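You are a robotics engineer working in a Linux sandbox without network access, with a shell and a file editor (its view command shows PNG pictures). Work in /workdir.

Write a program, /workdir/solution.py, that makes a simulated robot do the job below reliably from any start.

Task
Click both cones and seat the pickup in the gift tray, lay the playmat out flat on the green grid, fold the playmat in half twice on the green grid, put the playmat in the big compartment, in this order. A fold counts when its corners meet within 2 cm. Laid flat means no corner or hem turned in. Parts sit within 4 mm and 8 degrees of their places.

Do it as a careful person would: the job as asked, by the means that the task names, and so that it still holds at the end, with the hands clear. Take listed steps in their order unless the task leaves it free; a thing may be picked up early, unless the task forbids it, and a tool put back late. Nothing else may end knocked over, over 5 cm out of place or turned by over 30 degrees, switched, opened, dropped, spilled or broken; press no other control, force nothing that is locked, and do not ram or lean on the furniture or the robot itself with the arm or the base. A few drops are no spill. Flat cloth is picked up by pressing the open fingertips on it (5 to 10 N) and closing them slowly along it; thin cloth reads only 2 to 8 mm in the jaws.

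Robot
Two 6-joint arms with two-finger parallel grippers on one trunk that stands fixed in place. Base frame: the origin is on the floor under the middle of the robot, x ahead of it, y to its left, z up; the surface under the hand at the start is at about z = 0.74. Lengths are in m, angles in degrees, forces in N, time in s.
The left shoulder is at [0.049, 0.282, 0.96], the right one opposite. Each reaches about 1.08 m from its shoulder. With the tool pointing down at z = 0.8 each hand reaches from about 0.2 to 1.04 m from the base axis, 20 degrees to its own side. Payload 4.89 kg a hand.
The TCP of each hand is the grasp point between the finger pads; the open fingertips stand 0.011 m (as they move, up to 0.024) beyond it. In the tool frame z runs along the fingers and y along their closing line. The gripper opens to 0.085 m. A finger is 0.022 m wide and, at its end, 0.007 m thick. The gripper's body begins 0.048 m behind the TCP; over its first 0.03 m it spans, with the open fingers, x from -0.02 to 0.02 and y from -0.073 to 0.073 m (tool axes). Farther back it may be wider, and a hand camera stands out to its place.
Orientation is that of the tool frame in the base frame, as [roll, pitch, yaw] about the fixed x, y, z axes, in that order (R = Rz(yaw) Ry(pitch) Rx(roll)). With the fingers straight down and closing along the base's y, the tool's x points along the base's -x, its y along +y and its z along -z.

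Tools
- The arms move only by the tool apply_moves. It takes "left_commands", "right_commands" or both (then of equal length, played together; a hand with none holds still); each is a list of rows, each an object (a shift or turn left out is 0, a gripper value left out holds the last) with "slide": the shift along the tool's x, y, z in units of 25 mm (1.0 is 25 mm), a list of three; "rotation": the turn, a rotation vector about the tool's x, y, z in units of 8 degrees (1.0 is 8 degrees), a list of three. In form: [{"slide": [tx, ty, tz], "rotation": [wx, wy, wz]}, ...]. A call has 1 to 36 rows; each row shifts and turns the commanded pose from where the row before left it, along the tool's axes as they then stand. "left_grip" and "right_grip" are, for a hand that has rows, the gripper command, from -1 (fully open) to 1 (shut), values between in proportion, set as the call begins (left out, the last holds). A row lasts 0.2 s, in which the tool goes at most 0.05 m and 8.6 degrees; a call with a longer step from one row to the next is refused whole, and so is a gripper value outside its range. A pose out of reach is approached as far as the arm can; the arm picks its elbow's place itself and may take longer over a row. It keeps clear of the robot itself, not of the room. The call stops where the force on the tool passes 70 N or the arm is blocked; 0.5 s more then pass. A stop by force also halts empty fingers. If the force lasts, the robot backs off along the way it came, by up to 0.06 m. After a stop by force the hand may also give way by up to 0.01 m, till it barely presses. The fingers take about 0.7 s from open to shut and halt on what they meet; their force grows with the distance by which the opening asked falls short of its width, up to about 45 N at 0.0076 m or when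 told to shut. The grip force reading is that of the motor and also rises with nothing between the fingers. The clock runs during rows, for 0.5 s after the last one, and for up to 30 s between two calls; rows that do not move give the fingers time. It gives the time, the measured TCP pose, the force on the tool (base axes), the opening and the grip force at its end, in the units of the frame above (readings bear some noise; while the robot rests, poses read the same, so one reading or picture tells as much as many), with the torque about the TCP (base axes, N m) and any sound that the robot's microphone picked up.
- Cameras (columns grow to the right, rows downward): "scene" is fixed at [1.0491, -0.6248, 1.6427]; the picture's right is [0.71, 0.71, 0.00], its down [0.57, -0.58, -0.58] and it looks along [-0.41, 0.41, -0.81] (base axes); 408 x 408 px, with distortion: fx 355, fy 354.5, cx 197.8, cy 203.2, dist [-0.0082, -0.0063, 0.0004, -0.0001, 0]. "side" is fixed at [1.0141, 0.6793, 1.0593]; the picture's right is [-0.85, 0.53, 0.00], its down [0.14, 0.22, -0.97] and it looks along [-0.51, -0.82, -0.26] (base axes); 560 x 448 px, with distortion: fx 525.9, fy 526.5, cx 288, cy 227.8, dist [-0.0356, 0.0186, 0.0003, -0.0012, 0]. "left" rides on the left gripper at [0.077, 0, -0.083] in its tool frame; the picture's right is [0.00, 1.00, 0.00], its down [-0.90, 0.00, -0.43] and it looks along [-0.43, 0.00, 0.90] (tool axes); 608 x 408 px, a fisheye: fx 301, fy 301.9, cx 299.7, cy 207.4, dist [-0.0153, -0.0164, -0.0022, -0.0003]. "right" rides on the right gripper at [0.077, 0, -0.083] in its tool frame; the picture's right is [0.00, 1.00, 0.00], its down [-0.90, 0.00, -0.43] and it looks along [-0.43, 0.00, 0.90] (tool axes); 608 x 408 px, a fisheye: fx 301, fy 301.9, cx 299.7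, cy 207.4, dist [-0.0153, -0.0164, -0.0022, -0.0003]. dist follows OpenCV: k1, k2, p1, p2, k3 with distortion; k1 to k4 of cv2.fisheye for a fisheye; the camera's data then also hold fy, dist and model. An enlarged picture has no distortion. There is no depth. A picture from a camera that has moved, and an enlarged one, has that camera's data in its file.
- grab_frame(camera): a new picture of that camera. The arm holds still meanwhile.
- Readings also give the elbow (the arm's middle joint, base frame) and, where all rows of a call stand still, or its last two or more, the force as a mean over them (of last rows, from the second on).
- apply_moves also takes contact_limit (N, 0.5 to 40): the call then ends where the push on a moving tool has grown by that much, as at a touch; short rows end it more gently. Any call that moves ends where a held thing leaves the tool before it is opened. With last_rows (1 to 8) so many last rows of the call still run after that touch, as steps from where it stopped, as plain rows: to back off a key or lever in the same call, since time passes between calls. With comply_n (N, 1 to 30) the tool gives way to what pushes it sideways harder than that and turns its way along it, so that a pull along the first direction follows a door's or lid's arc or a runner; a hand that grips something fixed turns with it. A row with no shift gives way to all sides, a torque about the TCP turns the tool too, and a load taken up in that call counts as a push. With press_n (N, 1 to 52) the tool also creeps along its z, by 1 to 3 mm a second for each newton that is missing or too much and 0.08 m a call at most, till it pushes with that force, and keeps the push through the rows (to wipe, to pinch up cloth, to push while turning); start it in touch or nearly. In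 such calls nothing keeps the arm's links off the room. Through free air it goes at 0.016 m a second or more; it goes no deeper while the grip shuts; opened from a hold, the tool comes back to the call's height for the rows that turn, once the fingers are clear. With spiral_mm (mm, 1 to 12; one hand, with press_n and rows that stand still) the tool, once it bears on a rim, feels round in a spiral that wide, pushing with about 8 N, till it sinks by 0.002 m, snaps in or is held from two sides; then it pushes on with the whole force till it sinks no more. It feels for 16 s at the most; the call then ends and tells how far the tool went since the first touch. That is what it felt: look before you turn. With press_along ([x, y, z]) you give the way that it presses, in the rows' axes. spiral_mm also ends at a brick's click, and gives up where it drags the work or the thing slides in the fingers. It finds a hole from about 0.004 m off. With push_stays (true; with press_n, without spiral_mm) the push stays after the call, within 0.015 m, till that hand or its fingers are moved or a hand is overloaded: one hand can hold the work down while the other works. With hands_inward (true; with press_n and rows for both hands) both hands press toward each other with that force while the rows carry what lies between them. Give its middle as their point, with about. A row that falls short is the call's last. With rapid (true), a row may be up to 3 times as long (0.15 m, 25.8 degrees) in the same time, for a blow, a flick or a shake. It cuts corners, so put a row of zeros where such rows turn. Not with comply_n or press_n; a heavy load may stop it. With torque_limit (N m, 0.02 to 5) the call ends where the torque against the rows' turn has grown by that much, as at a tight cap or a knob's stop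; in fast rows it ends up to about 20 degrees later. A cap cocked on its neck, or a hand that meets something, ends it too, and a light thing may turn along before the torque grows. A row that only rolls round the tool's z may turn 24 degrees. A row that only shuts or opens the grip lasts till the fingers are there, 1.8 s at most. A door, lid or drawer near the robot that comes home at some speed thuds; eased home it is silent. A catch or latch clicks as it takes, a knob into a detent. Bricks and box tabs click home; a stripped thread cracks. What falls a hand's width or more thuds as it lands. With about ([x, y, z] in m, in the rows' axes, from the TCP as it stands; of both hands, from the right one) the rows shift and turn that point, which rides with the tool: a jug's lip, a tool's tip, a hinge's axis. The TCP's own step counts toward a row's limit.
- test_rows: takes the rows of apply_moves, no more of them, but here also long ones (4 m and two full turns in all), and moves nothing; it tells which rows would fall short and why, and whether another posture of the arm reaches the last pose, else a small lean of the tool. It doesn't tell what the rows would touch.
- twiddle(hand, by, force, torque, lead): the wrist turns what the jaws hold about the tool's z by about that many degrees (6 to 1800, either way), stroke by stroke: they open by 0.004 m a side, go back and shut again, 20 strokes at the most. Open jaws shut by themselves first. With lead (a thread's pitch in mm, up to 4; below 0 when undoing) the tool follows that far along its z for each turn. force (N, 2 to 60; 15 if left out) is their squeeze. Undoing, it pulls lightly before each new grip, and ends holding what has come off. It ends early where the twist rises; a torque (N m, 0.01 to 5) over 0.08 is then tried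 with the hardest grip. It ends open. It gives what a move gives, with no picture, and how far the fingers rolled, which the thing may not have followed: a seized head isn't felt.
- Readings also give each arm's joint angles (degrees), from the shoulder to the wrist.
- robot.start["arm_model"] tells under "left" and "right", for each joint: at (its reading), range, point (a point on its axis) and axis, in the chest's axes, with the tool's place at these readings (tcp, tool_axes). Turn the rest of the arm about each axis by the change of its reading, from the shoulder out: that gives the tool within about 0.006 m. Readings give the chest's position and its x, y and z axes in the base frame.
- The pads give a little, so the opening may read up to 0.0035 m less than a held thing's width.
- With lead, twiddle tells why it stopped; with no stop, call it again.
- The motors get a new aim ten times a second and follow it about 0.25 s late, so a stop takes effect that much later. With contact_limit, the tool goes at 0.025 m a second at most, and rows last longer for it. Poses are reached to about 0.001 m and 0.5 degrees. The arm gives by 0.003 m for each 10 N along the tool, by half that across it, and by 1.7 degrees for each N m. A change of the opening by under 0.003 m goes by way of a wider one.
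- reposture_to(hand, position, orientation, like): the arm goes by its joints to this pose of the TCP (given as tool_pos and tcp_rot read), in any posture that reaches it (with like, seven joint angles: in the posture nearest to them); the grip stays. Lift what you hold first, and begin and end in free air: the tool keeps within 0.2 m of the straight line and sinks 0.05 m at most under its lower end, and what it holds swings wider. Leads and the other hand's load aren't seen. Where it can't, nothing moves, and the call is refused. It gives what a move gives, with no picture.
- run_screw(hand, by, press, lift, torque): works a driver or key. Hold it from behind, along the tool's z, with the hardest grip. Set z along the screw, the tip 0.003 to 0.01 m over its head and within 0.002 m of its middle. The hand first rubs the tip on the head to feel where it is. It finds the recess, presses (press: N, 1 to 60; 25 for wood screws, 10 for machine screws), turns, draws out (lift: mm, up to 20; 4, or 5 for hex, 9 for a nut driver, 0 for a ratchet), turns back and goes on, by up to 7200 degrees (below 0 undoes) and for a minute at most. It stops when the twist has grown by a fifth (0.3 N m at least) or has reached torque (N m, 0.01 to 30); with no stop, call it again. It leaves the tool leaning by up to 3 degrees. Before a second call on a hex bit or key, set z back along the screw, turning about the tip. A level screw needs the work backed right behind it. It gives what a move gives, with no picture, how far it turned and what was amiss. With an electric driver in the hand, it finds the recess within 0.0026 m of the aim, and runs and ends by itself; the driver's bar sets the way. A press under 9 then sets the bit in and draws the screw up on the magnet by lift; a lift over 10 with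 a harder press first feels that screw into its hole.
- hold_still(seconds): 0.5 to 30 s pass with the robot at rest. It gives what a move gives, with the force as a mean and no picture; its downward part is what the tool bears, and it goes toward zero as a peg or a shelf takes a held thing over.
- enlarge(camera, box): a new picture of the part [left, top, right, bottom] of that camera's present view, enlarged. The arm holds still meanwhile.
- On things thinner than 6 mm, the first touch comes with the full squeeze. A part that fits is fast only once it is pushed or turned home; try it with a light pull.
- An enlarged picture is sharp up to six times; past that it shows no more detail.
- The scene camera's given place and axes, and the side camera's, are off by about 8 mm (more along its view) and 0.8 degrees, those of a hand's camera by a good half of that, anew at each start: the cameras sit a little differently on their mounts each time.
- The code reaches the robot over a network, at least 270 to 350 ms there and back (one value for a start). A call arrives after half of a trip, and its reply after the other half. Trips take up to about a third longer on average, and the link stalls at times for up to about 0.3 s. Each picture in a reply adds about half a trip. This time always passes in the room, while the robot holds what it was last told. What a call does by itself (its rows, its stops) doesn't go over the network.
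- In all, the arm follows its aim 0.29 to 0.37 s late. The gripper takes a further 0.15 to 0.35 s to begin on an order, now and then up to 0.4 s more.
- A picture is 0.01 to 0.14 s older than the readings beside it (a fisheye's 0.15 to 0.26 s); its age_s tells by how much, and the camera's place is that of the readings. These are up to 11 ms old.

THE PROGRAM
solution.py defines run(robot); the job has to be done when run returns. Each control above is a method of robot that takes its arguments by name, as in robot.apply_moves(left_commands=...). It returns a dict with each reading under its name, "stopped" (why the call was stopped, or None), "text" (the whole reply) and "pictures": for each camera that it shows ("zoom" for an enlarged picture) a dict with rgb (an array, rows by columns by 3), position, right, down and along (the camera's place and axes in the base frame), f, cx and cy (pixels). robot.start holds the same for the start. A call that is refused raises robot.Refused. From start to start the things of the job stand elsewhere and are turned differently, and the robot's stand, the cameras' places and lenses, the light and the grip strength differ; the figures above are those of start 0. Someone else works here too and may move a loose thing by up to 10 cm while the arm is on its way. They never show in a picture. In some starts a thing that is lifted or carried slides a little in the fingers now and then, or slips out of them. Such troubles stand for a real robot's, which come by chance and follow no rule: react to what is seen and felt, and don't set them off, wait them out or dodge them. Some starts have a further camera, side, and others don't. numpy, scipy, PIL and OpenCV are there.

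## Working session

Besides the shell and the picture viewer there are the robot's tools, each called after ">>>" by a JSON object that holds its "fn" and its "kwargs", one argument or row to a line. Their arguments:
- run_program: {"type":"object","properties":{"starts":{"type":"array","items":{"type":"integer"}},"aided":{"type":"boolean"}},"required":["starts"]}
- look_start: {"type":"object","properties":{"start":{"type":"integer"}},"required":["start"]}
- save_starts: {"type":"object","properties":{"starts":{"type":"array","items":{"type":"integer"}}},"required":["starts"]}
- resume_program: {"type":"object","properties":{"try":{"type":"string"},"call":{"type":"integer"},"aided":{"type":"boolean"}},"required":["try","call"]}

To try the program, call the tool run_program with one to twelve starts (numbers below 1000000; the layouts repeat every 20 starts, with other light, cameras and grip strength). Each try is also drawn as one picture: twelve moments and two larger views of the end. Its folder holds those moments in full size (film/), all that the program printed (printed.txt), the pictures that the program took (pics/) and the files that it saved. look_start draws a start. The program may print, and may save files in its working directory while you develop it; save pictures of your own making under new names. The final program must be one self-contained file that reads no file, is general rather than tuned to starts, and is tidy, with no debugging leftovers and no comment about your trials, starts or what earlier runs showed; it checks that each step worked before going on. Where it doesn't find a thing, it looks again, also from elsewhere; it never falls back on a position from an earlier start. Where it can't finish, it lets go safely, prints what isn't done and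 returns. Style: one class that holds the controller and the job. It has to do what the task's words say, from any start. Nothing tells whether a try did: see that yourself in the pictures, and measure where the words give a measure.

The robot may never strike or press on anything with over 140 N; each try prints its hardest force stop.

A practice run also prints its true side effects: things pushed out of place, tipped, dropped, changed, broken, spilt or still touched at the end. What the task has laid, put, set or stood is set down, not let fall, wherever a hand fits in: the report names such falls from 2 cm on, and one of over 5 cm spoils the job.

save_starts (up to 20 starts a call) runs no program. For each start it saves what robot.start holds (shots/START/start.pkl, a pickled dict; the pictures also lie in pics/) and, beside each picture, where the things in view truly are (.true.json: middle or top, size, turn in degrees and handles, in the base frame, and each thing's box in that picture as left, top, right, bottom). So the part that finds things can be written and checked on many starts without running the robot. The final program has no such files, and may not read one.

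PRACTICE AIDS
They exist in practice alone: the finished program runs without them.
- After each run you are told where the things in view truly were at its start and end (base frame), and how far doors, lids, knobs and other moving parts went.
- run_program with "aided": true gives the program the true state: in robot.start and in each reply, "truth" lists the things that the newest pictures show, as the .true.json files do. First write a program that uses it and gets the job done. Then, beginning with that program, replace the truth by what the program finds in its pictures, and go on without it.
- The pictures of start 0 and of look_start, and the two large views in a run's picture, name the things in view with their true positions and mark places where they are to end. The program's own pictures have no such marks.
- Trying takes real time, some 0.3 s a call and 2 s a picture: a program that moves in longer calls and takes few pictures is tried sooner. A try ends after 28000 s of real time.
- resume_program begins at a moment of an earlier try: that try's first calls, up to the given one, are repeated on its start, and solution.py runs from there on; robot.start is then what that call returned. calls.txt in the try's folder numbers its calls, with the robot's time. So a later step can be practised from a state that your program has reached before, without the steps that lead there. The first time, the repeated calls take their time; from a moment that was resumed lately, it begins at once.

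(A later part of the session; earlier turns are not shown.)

```bash
cd /workdir; cat src/d_parts.py
```

```text
    # ------------------------------------------------------- cones and pickup

    def hover(self, hand, xy, yaw=0.0, z=TABLE + 0.12, grip=OPEN):
        self.travel({hand: pose(xy, z, yaw)}, settle=2, grips={hand: grip})

    def reaches(self, hand, xy):
        return self.slack(hand, pose(xy, TABLE + 0.16)) > 0.004

    def free_grid(self, pics):
        """Points on the grid and how far each is from whatever stands on it, or from its edge."""
        step = 0.004
        points = lattice(self.grid, GRID + 4 * step, step)
        bare = np.any([sample(pic, colour(pic, 'teal'), at_height(points, TABLE)) > 0.5 for pic in pics], 0)
        bare = ndimage.binary_closing(bare) & (outside(self.grid, GRID, points) < 0)
        return points, ndimage.distance_transform_edt(bare) * step

    def free_spot(self):
        """A bare place on the grid that both hands reach."""
        points, room = self.room
        points, room = points[::4, ::4].reshape(-1, 2), room[::4, ::4].ravel()
        room = np.minimum(room, outside(self.tray, TRAY, points))
        usable = [k for k in np.argsort(-room) if all(self.reaches(hand, points[k] + [0.02, 0]) for hand in HANDS)]
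        require(usable and room[usable[0]] > 0.04, 'there is no free place to set a part down')
        return points[usable[0]]

    def floor_under(self, pic, mask):
        """The height on which a loose part rests: the insert's top, the floor of the gift tray or of the black toy tray, or the table."""
        place = on_plane(pic, outline(mask), INSERT_TOP + 0.01).mean(0)
        if outside(np.r_[self.slot(0), self.tray[2]], (TRAY[0], INSERT_DEPTH), place) < 0:
            return INSERT_TOP
        around = grown(mask, 28) & ~grown(mask, 14) & ~pic['hidden']
        black = (pic['hsv'][..., 2] < 0.45) & ~colour(pic, 'teal')
        return TABLE + TRAY_FLOOR * bool(outside(self.tray, TRAY, place) < 0 or (black & around).sum() > 0.6 * around.sum())

    def see_part(self, hand, kind, near, level=None):
        """The part closest to near, or None: its place and turn, its model if it has fallen over, and the enlarged picture."""
        pic = self.zoom(hand, at_height(near, (level or TABLE) + 0.01), 0.06)
        scale = pic['focus'][0] / (pic['position'][2] - (level or TABLE))
        found = []
        for masks in self.part_masks(pic, kind, scale)[:3]:
            floor = level or self.floor_under(pic, masks[0])
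            place, turn, misfit = self.fit_part(pic, kind, masks, floor, free_height=True)
            self.log('see', kind, place.round(4), round(yaw_of(turn), 1), round(misfit, 5), floor)
            faint = kind == 'pickup' and outside(self.compartment(), COMPARTMENT, place) < 0
            if misfit < 0.002 if faint else misfit < 0.0008 and abs(floor + 0.0005 - place[2]) < (0.004 if level else 0.007):
                found.append((*self.fit_part(pic, kind, masks, floor)[:2], None, pic))
            elif level is None:
                place, turn, misfit, model = self.fit_fallen(pic, kind, masks[0], floor)
                self.log('fallen', kind, place.round(4), round(yaw_of(turn), 1), round(misfit, 5), [model is m for m in FALLEN[kind]])
                if misfit < 0.0015:
                    found.append((place, turn, model, pic))
        found = [fit for fit in found if level or all(norm(fit[0][:2] - self.slot(x)) > 0.01 for x in self.seated)]
        return min(found, key=lambda fit: norm(fit[0][:2] - near[:2]), default=None)

    def cone_yaw(self, pic, place):
        """The turn of the hand that keeps its fingers best clear of what stands round a cone."""
        hue, saturation, value = np.moveaxis(pic['hsv'], -1, 0)
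        taken = ~colour(pic, 'teal') & ((saturation > 0.3) | (value < 0.55 * np.percentile(value, 90)))
        taken &= ~grown(silhouette(pic, place + CONE), 8) & ~pic['hidden']

        def cost(yaw):
            fingers = [lattice(np.r_[place[:2] + turned((0, y), yaw), yaw], (0.034, 0.03), 0.002) for y in (-0.03, 0.03)]
            return sample(pic, taken, at_height(np.vstack(fingers), place[2] + 0.02)).mean() + abs(yaw) / 2000

        return min(range(-90, 91, 15), key=cost)

    def pickup_yaw(self, hand, place, turn):
        """The hand's turn for taking the pickup, so that the wrist can bring it to the pocket: bonnet to the tray's -x if possible."""
        options = []
        for flip, reverse in itertools.product((0, 180), (180, 0)):
            take, put = wrap(yaw_of(turn) + flip), wrap(self.tray[2] + reverse + flip)
            fits = self.can_turn(hand, pose(place, 0, take)) and self.can_turn(hand, pose(self.slot(0), 0, put))
            options.append((not fits, reverse == 0, abs(take) + abs(put), take))
        return min(options)[3]

    def approach(self, hand, kind, near):
        """Brings the open hand over a loose part; gives its place and turn, its model if it has fallen, and the yaw to take it at."""
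        yaw = 0
        for _ in range(4):
            self.hover(hand, near, yaw, TABLE + 0.12 + 0.03 * (outside(self.tray, TRAY, near) < 0))
            seen = self.see_part(hand, kind, near)
            if seen is None:
                return None
            place, turn, fallen, pic = seen
            if not self.reaches(hand, place):
                self.loose[kind].insert(0, place[:2])
                return None
            if fallen is not None:
                wanted = wrap(yaw_of(turn), 180)
            else:
                wanted = self.cone_yaw(pic, place) if kind == 'cone' else self.pickup_yaw(hand, place, turn)
            if norm(place[:2] - near[:2]) < 0.012 and abs(wanted - yaw) < 35:
                break
            near, yaw = place, wanted
        return place, turn, fallen, wanted

    def backed(self, p, by):
        """A pose drawn back along its fingers."""
        return p - np.r_[attitude(p).apply([0, 0, by]), 0, 0, 0]

    def clasp(self, hand, goal, opening, widths):
        """Moves the open fingers round a part and shuts them; tells whether they hold something within this range of widths."""
        self.go(hand, self.backed(goal, 0.035), grip=opening, speed=0.15, settle=2)
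        self.go(hand, goal, contact_limit=5, settle=1)
        if not self.reading['stopped']:
            self.rest([hand], grip=0)
            self.say('grasp', hand)
            if widths[0] < self.width(hand) < widths[1]:
                return True
        self.let_go(hand, opening)
        return False

    def let_go(self, hand, opening):
        self.rest([hand], grip=opening)
        self.go(hand, self.backed(self.aim[hand], 0.07), speed=0.15)

    def set_down(self, hand, xy, yaw, opening=0.05):
        """Stands whatever the hand holds on the table."""
        self.travel({hand: pose(xy, TABLE + 0.062, yaw)}, TABLE + 0.125, settle=1)
        self.feel_down(hand, 0.044)
        self.let_go(hand, opening)

    def grasp(self, hand, kind, place, turn, yaw):
        """Takes an upright part; gives how it sits in the jaws (place and turn in the tool frame, opening), or None."""
        width, opening, depth = (0.014, 0.04, 0.013) if kind == 'cone' else (0.029, 0.05, 0.011)
        if not self.clasp(hand, pose(place, place[2] + depth + tip_length(width), yaw), opening, (width - 0.004, width + 0.004)):
            return None
        now = self.measured(hand)
        back = attitude(now).inv()
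        held = back.apply(place - now[:3]), back * (turn if kind == 'pickup' else spin(yaw)), self.width(hand)
        self.go(hand, self.raised(hand, 0.05), speed=0.12, settle=1)
        return self.see_held(hand, kind, held)

    def move_aside(self, hand, place, yaw):
        """Takes the pickup by its ends, where something stands in the way at its sides, and sets it down in a free place."""
        spot, yaw, length = self.free_spot(), wrap(yaw + 90, 180), np.ptp(PICKUP[:, 0])
        self.hover(hand, place, yaw)
        if not self.clasp(hand, pose(place, place[2] + 0.004 + tip_length(length), yaw), length + 0.016, (length - 0.005, length + 0.005)):
            return place[:2]
        self.set_down(hand, spot, math.copysign(90, yaw), length + 0.016)
        return spot

    def stand_up(self, hand, kind, place, turn, model, yaw):
        """Moves a fallen part to a free place, takes it there with a leaning hand, and leans the other way so that it comes upright."""
        def take(place, model, yaw, lean):
            width = np.ptp(model[:, 1])
            goal = leaning(pose(place, place[2] + SHUT_TIP + (0.0105 if lean else 0.004), yaw), yaw + 180, lean)
            return self.clasp(hand, self.backed(goal, tip_length(width) - SHUT_TIP), min(width + 0.02, OPEN), (0.25 * width, width + 0.004))

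        def swing(way):
            return [leaning(pose(spot, TABLE + SHUT_TIP + height, way), way + 180, lean) for height, lean in ((0.09, 45), (0.04, 45), (0.04, -40))]

        spot, opening = self.free_spot(), min(np.ptp(model[:, 1]) + 0.02, OPEN)
        ways = [way for way in range(-120, 121, 30) if self.margin([{hand: p} for p in swing(way)]) > 0.01]
        require(ways, f'the {kind} has fallen over and cannot be stood up')
        way = max(ways, key=lambda way: min(outside(self.tray, TRAY, spot + 0.08 * heading(way)), 0.08) - abs(abs(way) - 90) / 3000)
        if not take(place, model, yaw, 0):
            return spot
        self.set_down(hand, spot, wrap(yaw + way - yaw_of(turn)), opening)
        seen = self.approach(hand, kind, spot)
        if seen and seen[2] is not None:
            way += wrap(yaw_of(seen[1]) - way)
            self.travel({hand: swing(way)[0]}, settle=1)
            if take(seen[0], seen[2], way, 45):
                self.go(hand, *swing(way)[1:], speed=0.08)
                self.feel_down(hand, 0.035, force=2)
                self.say('righted', hand)
                self.let_go(hand, opening)
        return spot

    def see_held(self, hand, kind, held):
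        """How the part now sits in the jaws; None if it is gone or sits badly."""
        if self.width(hand) < 0.005:
            return None
        now = self.measured(hand)
        tool = attitude(now)
        place, turn = now[:3] + tool.apply(held[0]), tool * held[1]
        if kind == 'cone':
            place += turn.apply([0, 0, (self.width(hand) - held[2]) / CONE_TAPER])
        pic = self.zoom(hand, place + [0, 0, 0.012], 0.035 if kind == 'cone' else 0.05)
        if kind == 'cone':
            shapes = [(colour(pic, 'shaded orange'), CONE)]
        else:
            shapes = [(colour(pic, 'blue') | colour(pic, 'yellow'), PICKUP), (colour(pic, 'yellow'), ROOF)]
        fits = []
        for free in ((0, 1, 4), (0, 1, 2, 4)):
            fit = place, turn
            for margin in (50, 14):
                near = grown(silhouette(pic, fit[0] + fit[1].apply(SHAPE[kind])), margin) & ~shrunk(pic['hidden'], 3)
                cut = [(grown(shrunk(mask & near, 2), 2), model) for mask, model in shapes]
                if min(mask.sum() for mask, _ in cut) < 300:
                    return None
                fit = fit_outline(pic, cut, *fit[:2], free, 0.0002)
            fits.append(fit)
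        place, turn, misfit = fits[int(fits[1][2] < fits[0][2] - 0.0002)]
        self.log('held', held[0].round(4), [(tool.inv().apply(f[0] - now[:3]).round(4), round(f[2], 5)) for f in fits], turn.as_euler('zyx', degrees=True).round(1))
        if misfit > 0.0008 or norm(place - now[:3]) > 0.06 or turn.apply([0, 0, 1])[2] < math.cos(math.radians(25)):
            return None
        return tool.inv().apply(place - now[:3]), tool.inv() * turn, self.width(hand)

    def holding_at(self, held, xy, z, yaw):
        """The hand pose that brings the held part to this place and turn; a lean of a few degrees is left as it is."""
        goal = pose_of(np.zeros(3), spin(yaw) * held[1].inv())
        if norm(goal[4:]) < 3:
            goal[4:] = 0
        goal[:3] = at_height(xy, z) - attitude(goal).apply(held[0])
        return goal

    def slot(self, x):
        return self.in_tray((x, INSERT_Y))

    def see_insert(self, hand):
        """Renews the tray's frame from the insert's seams; tells whether they showed."""
        frame = self.fit_insert(self.zoom(hand, at_height(self.slot(0), INSERT_TOP), 0.12), self.tray)
        if frame is not None:
            self.tray = frame
        return frame is not None

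    def see_peg(self, hand, x):
        """Shifts the tray's frame onto a peg, a dark spot on the white insert; tells whether it showed."""
        step = 0.0002
        points = at_height(lattice(np.r_[self.slot(x), 0], (0.036, 0.036), step), INSERT_TOP + PEG_HEIGHT / 2)
        pic = self.zoom(hand, points.mean((0, 1)), 0.03)
        clear = sample(pic, pic['hidden'] | grown(colour(pic, 'shaded orange') | colour(pic, 'blue'), 3), points) == 0
        value = sample(pic, pic['hsv'][..., 2], points)
        if clear.mean() < 0.4:
            return False
        dark, white = np.percentile(value[clear], [1.5, 50])
        for peg in patches(cleaned(clear & (value < (dark + white) / 2), 3), 1, 5e-5 / step ** 2):
            size = cv2.minAreaRect(points[peg][:, :2].astype(np.float32))[1]
            self.log('peg', (points[peg].mean(0)[:2] - self.slot(x)).round(4), np.round(size, 4), round(dark / white, 2))
            if dark < 0.75 * white and 0.007 < min(size) < 0.014 and max(size) < 0.018 and not (peg & ~shrunk(np.pad(clear[1:-1, 1:-1], 1), 2)).any():
                self.tray[:2] += points[peg].mean(0)[:2] - self.slot(x)
                return True
        return False

    def line_up(self, hand, kind, held, x, yaw, height):
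        """Brings the held part to this height over its slot, by sight of both; gives how it is held, or None."""
        for attempt in range(5):
            over = self.holding_at(held, self.slot(x), INSERT_TOP + 0.045, yaw())
            ahead = (0.01 if kind == 'cone' else 0) + 0.04 * (attempt in (2, 3))
            self.travel({hand: over + np.r_[ahead * heading(over[3]), 0, 0, 0, 0]}, TABLE + 0.125, settle=2)
            if self.width(hand) < 0.005:
                return None
            before = self.slot(x)
            if not (self.see_peg(hand, x) if kind == 'cone' else self.see_insert(hand)):
                self.renew_tray(hand)
            elif norm(self.slot(x) - before) < 0.015:
                break
        else:
            return None
        self.go(hand, self.holding_at(held, self.slot(x), INSERT_TOP + height + 0.012, yaw()), speed=0.1, settle=2)
        held = self.see_held(hand, kind, held)
        if held is not None:
            self.home_in(hand, self.holding_at(held, self.slot(x), INSERT_TOP + height, yaw()))
        return held

    def renew_tray(self, hand):
        """Looks again, from higher up, where the gift tray stands."""
        for back in (0.0, 0.1):
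            self.travel({hand: self.within_reach(hand, pose(self.tray[:2] + (0.04 - back, 0), TABLE + 0.27))}, settle=1)
            frame = self.spot_tray([self.look(hand)])
            if frame is not None:
                self.tray = frame
                return

    def sunk(self, hand, held):
        """How far the held part's foot is below the top of the insert."""
        now = self.measured(hand)
        return INSERT_TOP - now[2] - attitude(now).apply(held[0])[2]

    def click_cone(self, hand, held, x):
        """Pushes the held cone onto its peg; tells whether it clicked."""
        yaw = float(np.clip(yaw_of(attitude(self.aim[hand]) * held[1]), -20, 20))
        for _ in range(3):
            held = self.line_up(hand, 'cone', held, x, lambda: yaw, PEG_HEIGHT + 0.003)
            if held is None:
                return False
            self.feel_down(hand, PEG_HEIGHT + 0.007, force=6, speed=0.012)
            self.say('touch %.4f' % self.sunk(hand, held), hand)
            if not self.heard('snap') and self.sunk(hand, held) < -0.005:
                self.rest([hand], 3, press_n=12, spiral_mm=4)
                self.say('spiral %.4f' % self.sunk(hand, held), hand)
            for force in (16, 28):
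                if not self.heard('snap') and self.sunk(hand, held) > -0.004:
                    self.rest([hand], 3, press_n=force)
                    self.say('press %.4f' % self.sunk(hand, held), hand)
            if self.heard('snap') or self.is_fast(hand):
                self.let_go(hand, 0.04)
                return True
            self.go(hand, self.raised(hand, 0.03), speed=0.06)
        return False

    def is_fast(self, hand):
        """Tries with a light pull whether the held part is fixed."""
        self.go(hand, self.raised(hand, 0.012), speed=0.006, settle=2)
        return self.reading[hand + '_force'][2] < -2.5

    def seat_pickup(self, hand, held):
        """Lowers the held pickup into its pocket; tells whether it went in."""
        reverse = min((180, 0), key=lambda r: (not self.can_turn(hand, self.holding_at(held, self.slot(0), 0, self.tray[2] + r)), -r))
        for attempt in range(3):
            held = self.line_up(hand, 'pickup', held, 0, lambda: self.tray[2] + reverse, 0.003)
            if held is None:
                return False
            self.feel_down(hand, POCKET_DEPTH + 0.006, force=3, speed=0.012)
            self.say('touch %.4f' % self.sunk(hand, held), hand)
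            if attempt and self.sunk(hand, held) < POCKET_DEPTH / 2:
                self.rest([hand], 3, press_n=6, spiral_mm=4)
                self.say('spiral %.4f' % self.sunk(hand, held), hand)
            if self.sunk(hand, held) > POCKET_DEPTH / 2:
                self.let_go(hand, 0.045)
                return True
            self.go(hand, self.raised(hand, 0.03), speed=0.06)
        return False

    def is_seated(self, hand, kind, x):
        """Looks whether a part sits in its slot."""
        level = INSERT_TOP - (POCKET_DEPTH if kind == 'pickup' else 0)
        self.hover(hand, self.slot(x), self.aim[hand][3], TABLE + 0.15)
        self.see_insert(hand)
        seen = self.see_part(hand, kind, self.slot(x), level)
        if seen is None:
            return False
        askew = abs(wrap(yaw_of(seen[1]) - self.tray[2], 180)) if kind == 'pickup' else 0
        self.log('seated', kind, (seen[0][:2] - self.slot(x)).round(4), round(askew, 1))
        return norm(seen[0][:2] - self.slot(x)) < (0.007 if kind == 'cone' else 0.004) and askew < 7

    def next_part(self, kind):
        """Where the next loose part of this kind is; looks round for it if that isn't known."""
        def loose(pics):
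            self.room = self.free_grid(pics)
            return self.spot_parts(pics, kind) or None

        if not self.loose[kind]:
            self.loose[kind] = self.search(loose)
        require(self.loose[kind], f'the {kind} was not found')
        return self.loose[kind].pop(0)

    def pack_part(self, kind, x):
        """Gets a cone or the pickup into the slot at x along the insert."""
        missed = None
        for _ in range(14):
            near = self.next_part(kind)
            able = [hand for hand in HANDS[::-1] if self.reaches(hand, near)]
            if not able:
                continue
            hand = max(able, key=lambda h: min(self.slack(h, pose(p, TABLE + 0.16)) for p in (near, self.slot(x))))
            seen = self.approach(hand, kind, near)
            if seen is None:
                continue
            place, turn, fallen, yaw = seen
            if fallen is not None:
                self.loose[kind].insert(0, self.stand_up(hand, kind, *seen))
                continue
            if missed is not None and norm(place - missed) < 0.004:
                missed, yaw = None, wrap(yaw + 90 * (kind == 'cone'), 180)
                if kind == 'pickup':
                    self.loose[kind].insert(0, self.move_aside(hand, place, yaw))
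                    continue
            else:
                missed = place
            held = self.grasp(hand, kind, place, turn, yaw)
            if held and self.reaches(hand, self.slot(x)) and (self.click_cone(hand, held, x) if kind == 'cone' else self.seat_pickup(hand, held)):
                if self.is_seated(hand, kind, x):
                    self.seated.append(x)
                    return
                self.loose[kind].insert(0, self.slot(x))
            elif 0.005 < self.width(hand) < 0.035:
                spot = self.free_spot()
                self.set_down(hand, spot, 0)
                self.loose[kind].insert(0, spot)
            else:
                self.loose[kind] = []
        require(False, f'the {kind} could not be put in its place')

    def pack_parts(self):
        """Finds the things of the job, clicks both cones onto their pegs and seats the pickup."""
        pics = self.survey()
        self.room = self.free_grid(pics)
        self.tray = self.spot_tray(pics)
        if self.tray is None:
            self.tray = self.search(self.spot_tray)
        require(self.tray is not None, 'the gift tray was not found')
        self.loose = {kind: self.spot_parts(pics, kind) for kind in ('cone', 'pickup')}
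        for kind, x in SLOTS:
            self.pack_part(kind, x)
```

```bash
cd /workdir; sed -n 60,200p src/a_head.py; grep -n "def fit_fallen" -B45 -A32 src/c_survey.py; ls runs/051_start30/pics | wc -l; ls runs/051_start30/pics | tr '\n' ' ' | cut -c1-3000
```

```text
    'yellow': (38, 75, 0.28, 0.28),
    'lime': (75, 132, 0.17, 0.15),
    'road': (190, 275, 0.07, 0.18),
    'pond': (170, 222, 0.25, 0.55),
    'teal': (138, 180, 0.20, 0.18),
    'blue': (195, 235, 0.42, 0.15),
    'bluish': (200, 232, 0.20, 0.30),
}


def ring(radius, z, count=48):
    a = np.linspace(0, 2 * math.pi, count, endpoint=False)
    return np.stack([radius * np.cos(a), radius * np.sin(a), np.full(count, z)], 1)


def block(xs, ys, zs):
    return np.array(list(itertools.product(xs, ys, zs)), float)


# Points whose convex hull is the outline of a thing, in its own frame (origin under its middle).
CONE = np.vstack([ring(0.0129, 0.0005), ring(0.0129, 0.003), ring(0.0035, 0.039)])
CONE_TAPER = 0.31
ROOF = block((-0.0054, 0.0106), (-0.0121, 0.0121), (0.0268,))
PICKUP = np.vstack([block((-0.0321, 0.0321), (-0.0137, 0.0137), (0.006, 0.013)),
                    block((-0.0319, -0.008), (-0.0129, 0.0129), (0.0215,)), ROOF])
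SHAPE = {'cone': CONE, 'pickup': PICKUP}
TRAY_BOX = block((-TRAY[0] / 2, TRAY[0] / 2), (-TRAY[1] / 2, TRAY[1] / 2), (0.0, TRAY_RIM))


def toppled(points, turn, tip):
    """A model turned about the vertical, tipped toward its +x and laid on the ground with its middle over the origin."""
    points = Rotation.from_euler('zy', [turn, tip], degrees=True).apply(points)
    return points - [*(points.min(0) + points.max(0))[:2] / 2, points[:, 2].min()]


FALLEN = {'cone': [toppled(CONE, 0, 104.6)],
          'pickup': [toppled(PICKUP, *way) for way in ((90, 90), (-90, 90), (90, 180), (0, 90), (180, 90))]}


def heading(degrees):
    return np.array([math.cos(math.radians(degrees)), math.sin(math.radians(degrees))])


def bearing(vector):
    return math.degrees(math.atan2(vector[1], vector[0]))


def turned(points, degrees):
    c, s = heading(degrees)
    return np.asarray(points, float) @ np.array([[c, s], [-s, c]])


def wrap(degrees, period=360):
    return (degrees + period / 2) % period - period / 2


def norm(vector):
    return np.linalg.norm(vector, axis=-1)


def cross(a, b):
    return a[..., 0] * b[..., 1] - a[..., 1] * b[..., 0]


def rectangle(frame, size):
    """Corners, counter-clockwise, of a rectangle whose middle and turn are frame = (x, y, yaw)."""
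    return frame[:2] + turned(np.array([[-1, -1], [1, -1], [1, 1], [-1, 1]]) * np.asarray(size) / 2, frame[2])


def outside(frame, size, points):
    """How far points lie outside such a rectangle (below 0 inside it)."""
    d = np.abs(turned(np.asarray(points)[..., :2] - frame[:2], -frame[2])) - np.asarray(size) / 2
    return norm(np.maximum(d, 0)) + np.minimum(d.max(-1), 0)


def spin(yaw):
    return Rotation.from_euler('z', yaw, degrees=True)


def pose(xy, z, yaw=0.0, tilt=(0.0, 0.0)):
    return np.array([xy[0], xy[1], z, yaw, tilt[0], tilt[1]], float)


def attitude(p):
    return Rotation.from_rotvec([p[4], p[5], 0], degrees=True) * Rotation.from_euler('yz', [180, p[3]], degrees=True)


def pose_of(position, turn):
    fingers = turn.apply([0, 0, 1])
    axis = np.cross([0, 0, -1], fingers)
    tilt = axis / max(norm(axis), 1e-9) * math.degrees(math.atan2(norm(axis), -fingers[2]))
    upright = Rotation.from_rotvec(-tilt, degrees=True) * turn
    return np.array([*position, bearing(upright.apply([-1, 0, 0])), *tilt[:2]])


def leaning(p, way, degrees):
    """An upright pose leant about its shut fingertips, so that the fingers point toward a compass direction."""
    x, y = heading(way)
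    leant = p + [0, 0, 0, 0, degrees * y, -degrees * x]
    leant[:3] += attitude(p).apply([0, 0, SHUT_TIP]) - attitude(leant).apply([0, 0, SHUT_TIP])
    return leant


def slanted(tip, way, side, lean, splay=0, opening=0):
    """A pose whose jaws close across a hem that faces away from a direction, with the camera on one side (1: left).

    The fingers point in that direction by lean and toward the other side by splay; tip places the rear fingertip.
    """
    x, y = heading(way)
    upright = attitude(leaning(pose((0, 0), 0, way - 90 * side), way - 90 * side, splay))
    turn = Rotation.from_rotvec(lean * np.array([y, -x, 0]), degrees=True) * upright
    return pose_of(tip - turn.apply([0, -side * opening / 2, tip_length(opening)]), turn)


def tip_length(width):
    """How far the fingertips stand beyond the TCP at this opening."""
    return SHUT_TIP - 0.013 * (max(width - 0.01, 0) / 0.075) ** 2


def gripper_blocks(width):
    """Convex pieces, in the tool frame, that cover the gripper at this opening."""
    tip, half = tip_length(width), width / 2
    pieces = [block((-0.02, 0.02), (-0.03, 0.03), (-0.048, -0.06))]
    for side in (-1, 1):
        pad = np.vstack([block((-0.0115, 0.0115), (half - 0.0005, half + 0.009), (tip + 0.0005,)),
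                         block((-0.0115, 0.0115), (half - 0.0005, half + 0.016), (tip - 0.02, tip - 0.04))])
        links = np.vstack([block((-0.018, 0.018), (half, half + 0.02), (tip - 0.036,)),
                           block((-0.012, 0.012), (half + 0.034,), (tip - 0.04,)),
                           block((-0.018, 0.018), (0.008, 0.045), (-0.06,))])
        pieces += [pad * [1, side, 1], links * [1, side, 1]]
    return pieces


def gripper_balls(p):
    """Middles and radii of balls that cover the gripper, its camera and the wrist at this pose."""
    balls = np.array([(0, 0.02, 0.01, 0.012), (0, -0.02, 0.01, 0.012), (0, 0.038, -0.035, 0.024), (0, -0.038, -0.035, 0.024),
                      (0.08, 0, -0.09, 0.028), (-0.046, 0, -0.115, 0.022),
                      *[(0, 0, -back, 0.043) for back in (0.07, 0.11, 0.15, 0.19, 0.24, 0.27)]])
    return p[:3] + attitude(p).apply(balls[:, :3]), balls[:, 3]


141-            return None
142-
143-        def misfit(x):
144-            return [(turned(point - x[:2], -x[2])[axis] - offset) * 1000 for point, axis, offset in hits]
145-
146-        fit = least_squares(misfit, frame, loss='cauchy', f_scale=0.3, x_scale=[0.001, 0.001, 0.3])
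147-        agree = np.abs(fit.fun) < 0.6
148-        self.log('insert', fit.x.round(4), axes.count(0), axes.count(1), agree.mean().round(2))
149-        return fit.x if all(agree[np.array(axes) == axis].sum() >= 4 for axis in (0, 1)) and agree.mean() > 0.6 else None
150-
151-    def toy_blue(self, pic):
152-        """The pixels that may show the pickup's body: blue ones, and in the blue compartment those unlike its floor."""
153-        opening = rectangle(self.compartment(), COMPARTMENT - 0.008)
154-        opening = np.linspace(opening, np.roll(opening, 1, 0), 8).reshape(-1, 2)
155-        floor = silhouette(pic, at_height(opening, TABLE + TRAY_FLOOR)) & silhouette(pic, at_height(opening, TABLE + TRAY_RIM)) & ~pic['hidden']
156-        blue = colour(pic, 'blue')
157-        if (floor & blue).sum() < 1000:
158-            return blue
159-        shade = cv2.GaussianBlur(pic['rgb'], (0, 0), 0.7) / np.percentile(pic['rgb'][floor & blue], 60, axis=0)
160-        odd = floor & ((shade[..., 1] > 1.17) | (shade[..., 2] < 0.45) | (shade[..., 2] > 1.2 * shade[..., 0] + 0.15))
161-        return odd | (blue & ~ndimage.binary_propagation(floor & blue, mask=blue))
162-
163-    def part_masks(self, pic, kind, scale):
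164-        """Patches of a picture that may be a cone or the pickup, as lists of masks; scale is in pixels a metre."""
165-        if kind == 'cone':
166-            lime = grown(colour(pic, 'lime') & (pic['hsv'][..., 1] > 0.3), 0.004 * scale)
167-            masks = patches(colour(pic, 'orange'), 0.012 * scale, 8e-5 * scale ** 2)
168-            return [[m] for m in masks if (m & lime).sum() < 0.5 * m.sum() and np.median(pic['hsv'][m][:, 0]) > 12]
169-        blue, yellow = self.toy_blue(pic), colour(pic, 'yellow')
170-        roofs = patches(shrunk(yellow, 1) & grown(blue, 0.012 * scale), 0.002 * scale, 5e-5 * scale ** 2)
171-        bodies = [body for body in patches(blue | yellow, 0.004 * scale, 4e-4 * scale ** 2) if (body & blue).any()]
172-        return [[body, *[grown(roof, 2) & yellow for roof in roofs if (body & roof).any()][:1]] for body in bodies]
173-
174-    def fit_part(self, pic, kind, masks, level=TABLE, free_height=False):
175-        """Place, turn and misfit of a cone or the pickup that stands upright at about this level."""
176-        middle, size, yaw = cv2.minAreaRect(on_plane(pic, outline(masks[0]), level + 0.012).astype(np.float32))
177-        if max(size) > 0.12 or (kind == 'pickup' and len(masks) < 2):
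178-            return at_height(middle, level), spin(0), 1.0
179-        free = (0, 1, 2) if free_height else (0, 1)
180-        if kind == 'cone':
181-            return fit_outline(pic, [(masks[0], CONE)], at_height(middle, level), spin(0), free)
182-        yaw += 90 * (size[0] < size[1])
183-        return min((fit_outline(pic, list(zip(masks, (PICKUP, ROOF))), at_height(middle, level), spin(start), free + (5,))
184-                    for start in (yaw, yaw + 180)), key=lambda fit: fit[2])
185-
186:    def fit_fallen(self, pic, kind, mask, level=TABLE):
187-        """Place, turn (its top points along x), misfit and model of a cone or the pickup that has fallen over."""
188-        middle, size, yaw = cv2.minAreaRect(on_plane(pic, outline(mask), level + 0.012).astype(np.float32))
189-        if not 0.02 < max(size) < 0.12:
190-            return at_height(middle, level), spin(0), 1.0, None
191-        yaw += 90 * ((size[0] < size[1]) == (kind == 'cone'))
192-        return min(((*fit_outline(pic, [(mask, model)], at_height(middle, level), spin(yaw + flip), (0, 1, 5)), model)
193-                    for model in FALLEN[kind] for flip in (0, 180)), key=lambda fit: fit[2])
194-
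195-    def spot_parts(self, pics, kind):
196-        """Where loose cones or pickups stand or lie, best seen first."""
197-        sightings = []
198-        for pic in pics:
199-            scale = pic['focus'][0] / (pic['position'][2] - TABLE) * 0.7
200-            for masks in self.part_masks(pic, kind, scale):
201-                place, _, misfit = self.fit_part(pic, kind, masks)
202-                if misfit > 0.003:
203-                    place, _, misfit, _ = self.fit_fallen(pic, kind, masks[0])
204-                    misfit += 0.001
205-                slant = norm(place[:2] - pic['position'][:2]) / (pic['position'][2] - TABLE)
206-                packed = any(norm(on_plane(pic, outline(masks[0]), INSERT_TOP + 0.01).mean(0) - self.slot(x)) < 0.025 for x in self.seated)
207-                if misfit < 0.003 and slant < 1.3 and -0.25 < place[0] - self.grid[0] < 0.4 and not packed:
208-                    sightings.append((misfit + 0.001 * slant, place[:2]))
209-        found = []
210-        for score, place in sorted(sightings, key=lambda s: s[0]):
211-            if all(norm(place - other) > 0.024 for other in found):
212-                found.append(place)
213-                self.log('spot', kind, place.round(3), round(score, 4))
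214-        return found
148
000_left.json 000_left.png 000_right.json 000_right.png 000_scene.json 000_scene.png 000_side.json 000_side.png 002_left.json 002_left.png 003_right.json 003_right.png 006_left.json 006_left.png 007_right.json 007_right.png 009_left.json 009_left.png 010_right.json 010_right.png 014_zoom.json 014_zoom.png 024_left.json 024_left.png 025_right.json 025_right.png 029_zoom.json 029_zoom.png 035_zoom.json 035_zoom.png 038_zoom.json 038_zoom.png 040_zoom.json 040_zoom.png 052_zoom.json 052_zoom.png 053_zoom.json 053_zoom.png 055_zoom.json 055_zoom.png 062_zoom.json 062_zoom.png 065_zoom.json 065_zoom.png 067_zoom.json 067_zoom.png 077_zoom.json 077_zoom.png 078_zoom.json 078_zoom.png 081_zoom.json 081_zoom.png 087_zoom.json 087_zoom.png 097_zoom.json 097_zoom.png 100_left.json 100_left.png 101_right.json 101_right.png 104_zoom.json 104_zoom.png 106_zoom.json 106_zoom.png 119_zoom.json 119_zoom.png 121_zoom.json 121_zoom.png 135_zoom.json 135_zoom.png 137_zoom.json 137_zoom.png 139_left.json 139_left.png 140_right.json 140_right.png 144_zoom.json 144_zoom.png 146_zoom.json 146_zoom.png 149_zoom.json 149_zoom.png 160_zoom.json 160_zoom.png 162_zoom.json 162_zoom.png 165_left.json 165_left.png 166_right.json 166_right.png 169_zoom.json 169_zoom.png 180_zoom.json 180_zoom.png 182_zoom.json 182_zoom.png 184_zoom.json 184_zoom.png 186_zoom.json 186_zoom.png 189_left.json 189_left.png 190_right.json 190_right.png 193_zoom.json 193_zoom.png 195_zoom.json 195_zoom.png 197_left.json 197_left.png 198_right.json 198_right.png 202_zoom.json 202_zoom.png 204_zoom.json 204_zoom.png 214_zoom.json 214_zoom.png 216_zoom.json 216_zoom.png 219_zoom.json 219_zoom.png 221_zoom.json 221_zoom.png 223_left.json 223_left.png 224_right.json 224_right.png 227_zoom.json 227_zoom.png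 230_zoom.json 230_zoom.png 232_left.json 232_left.png 233_right.json 233_right.png 236_zoom.json 236_zoom.png 238_zoom.json 238_zoom.png 240_left.json 240_left.png 242_right.json 242_right.png 245_zoom.json 245_zoom.png 247_zoom.json 247_zoom.png 
```

```bash
cd /workdir; python3 - <<'E'
import cv2, numpy as np
ims=[]
for n in (87,104,106,119,121,135,137,149,169,180,182,204,214,216,247):
    im=cv2.resize(cv2.imread(f'runs/051_start30/pics/{n:03d}_zoom.png'),(360,360)); cv2.putText(im,str(n),(4,18),0,0.6,(255,0,255),2); ims.append(im)
cv2.imwrite('/tmp/a.png', np.vstack([np.hstack(ims[k:k+5]) for k in (0,5,10)]))
E
grep -l "fallen" runs/0[34]*/log.txt runs/05*/log.txt | while read f; do echo $f $(grep -c "fallen pickup" $f) $(grep -c "fallen cone" $f) $(grep -c righted $f); done; grep -c SLIP runs/04[79]*/log.txt runs/05*/log.txt | grep -v ":0" | tr '\n' ' '; sed -n 1,30p dev/mock.py; cat dev/off.py
```

```text
runs/033_start16/log.txt 1 0 0
runs/033_start6/log.txt 1 0 0
runs/034_start39/log.txt 23 0 0
runs/040_start22/log.txt 10 0 2
runs/040_start24/log.txt 0 4 1
runs/047_start28/log.txt 1 0 0
runs/050_start21/log.txt 6 0 1
runs/051_start30/log.txt 28 0 1
runs/051_start32/log.txt 2 1 0
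runs/047_start26/log.txt:1 runs/047_start28/log.txt:1 runs/049_start21/log.txt:1 runs/049_start25/log.txt:1 runs/049_start37/log.txt:1 runs/050_start21/log.txt:1 runs/050_start25/log.txt:1 runs/050_start30/log.txt:1 runs/050_start35/log.txt:2 runs/050_start37/log.txt:1 runs/050_start39/log.txt:2 runs/051_start30/log.txt:2 runs/051_start34/log.txt:3 runs/051_start37/log.txt:1 """Dry run of cloth code: kinematic robot, stored charts."""
import sys, re, time, pickle, os
os.makedirs('/tmp/mock', exist_ok=True)
src = open('/workdir/solution.py').read()
exec(src)
PEEK = False
def stored(run, tag, k):
    m = list(re.finditer(r'pic (\d+) ' + tag, open(f'/workdir/runs/{run}/log.txt').read()))[k]
    n = int(m.group(1)); pics = []
    for i in (n - 1, n):
        d = pickle.load(open(f'/workdir/runs/{run}/p{i:03d}.pkl', 'rb'))
        j = GiftSetPacker.__new__(GiftSetPacker); vars(j).update(d['state']); j.reading = d['reading']
        pics.append(_dev(j, d['hand'], d['raw']))
    if getattr(j, 'clutter', None) is None: j.clutter = np.zeros((661, 701), bool)
    return j, j.chart(pics, TABLE + 0.002)
class Mock:
    Refused = RuntimeError
    def __init__(self, j):
        self.n = 0; self.r = dict(j.reading)
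        self.p = {h: (j.aim[h][:3].copy(), attitude(j.aim[h])) for h in HANDS}
    def test_rows(self, **kw):
        return {'text': ''}
    def apply_moves(self, **kw):
        self.n += 1
        for h in HANDS:
            rows = kw.get(h + '_commands')
            if not rows: continue
            assert len(rows) <= 36
            p, R = self.p[h]
            for row in rows:
import sys,json,pickle,time,glob
sys.path.insert(0,'dev'); from mont import mont
exec(''.join(open(f).read() for f in sorted(glob.glob('src/[a-y]_*.py'))))
np.set_printoptions(suppress=True, linewidth=200)
GiftSetPacker.log=lambda s,*a: print(*a)
GiftSetPacker.say=lambda s,*a: None
def load(run,n):
    d=pickle.load(open(f'runs/{run}/p{n:03d}.pkl','rb'))
    j=GiftSetPacker.__new__(GiftSetPacker); vars(j).update(d['state']); j.reading=d['reading']
    return j,j.develop(d['hand'],d['raw'])
def bgr(p): return (p['rgb'][...,::-1]*255).astype(np.uint8).copy()
def edge(im,m,c): im[m&~shrunk(m,1)]=c
```

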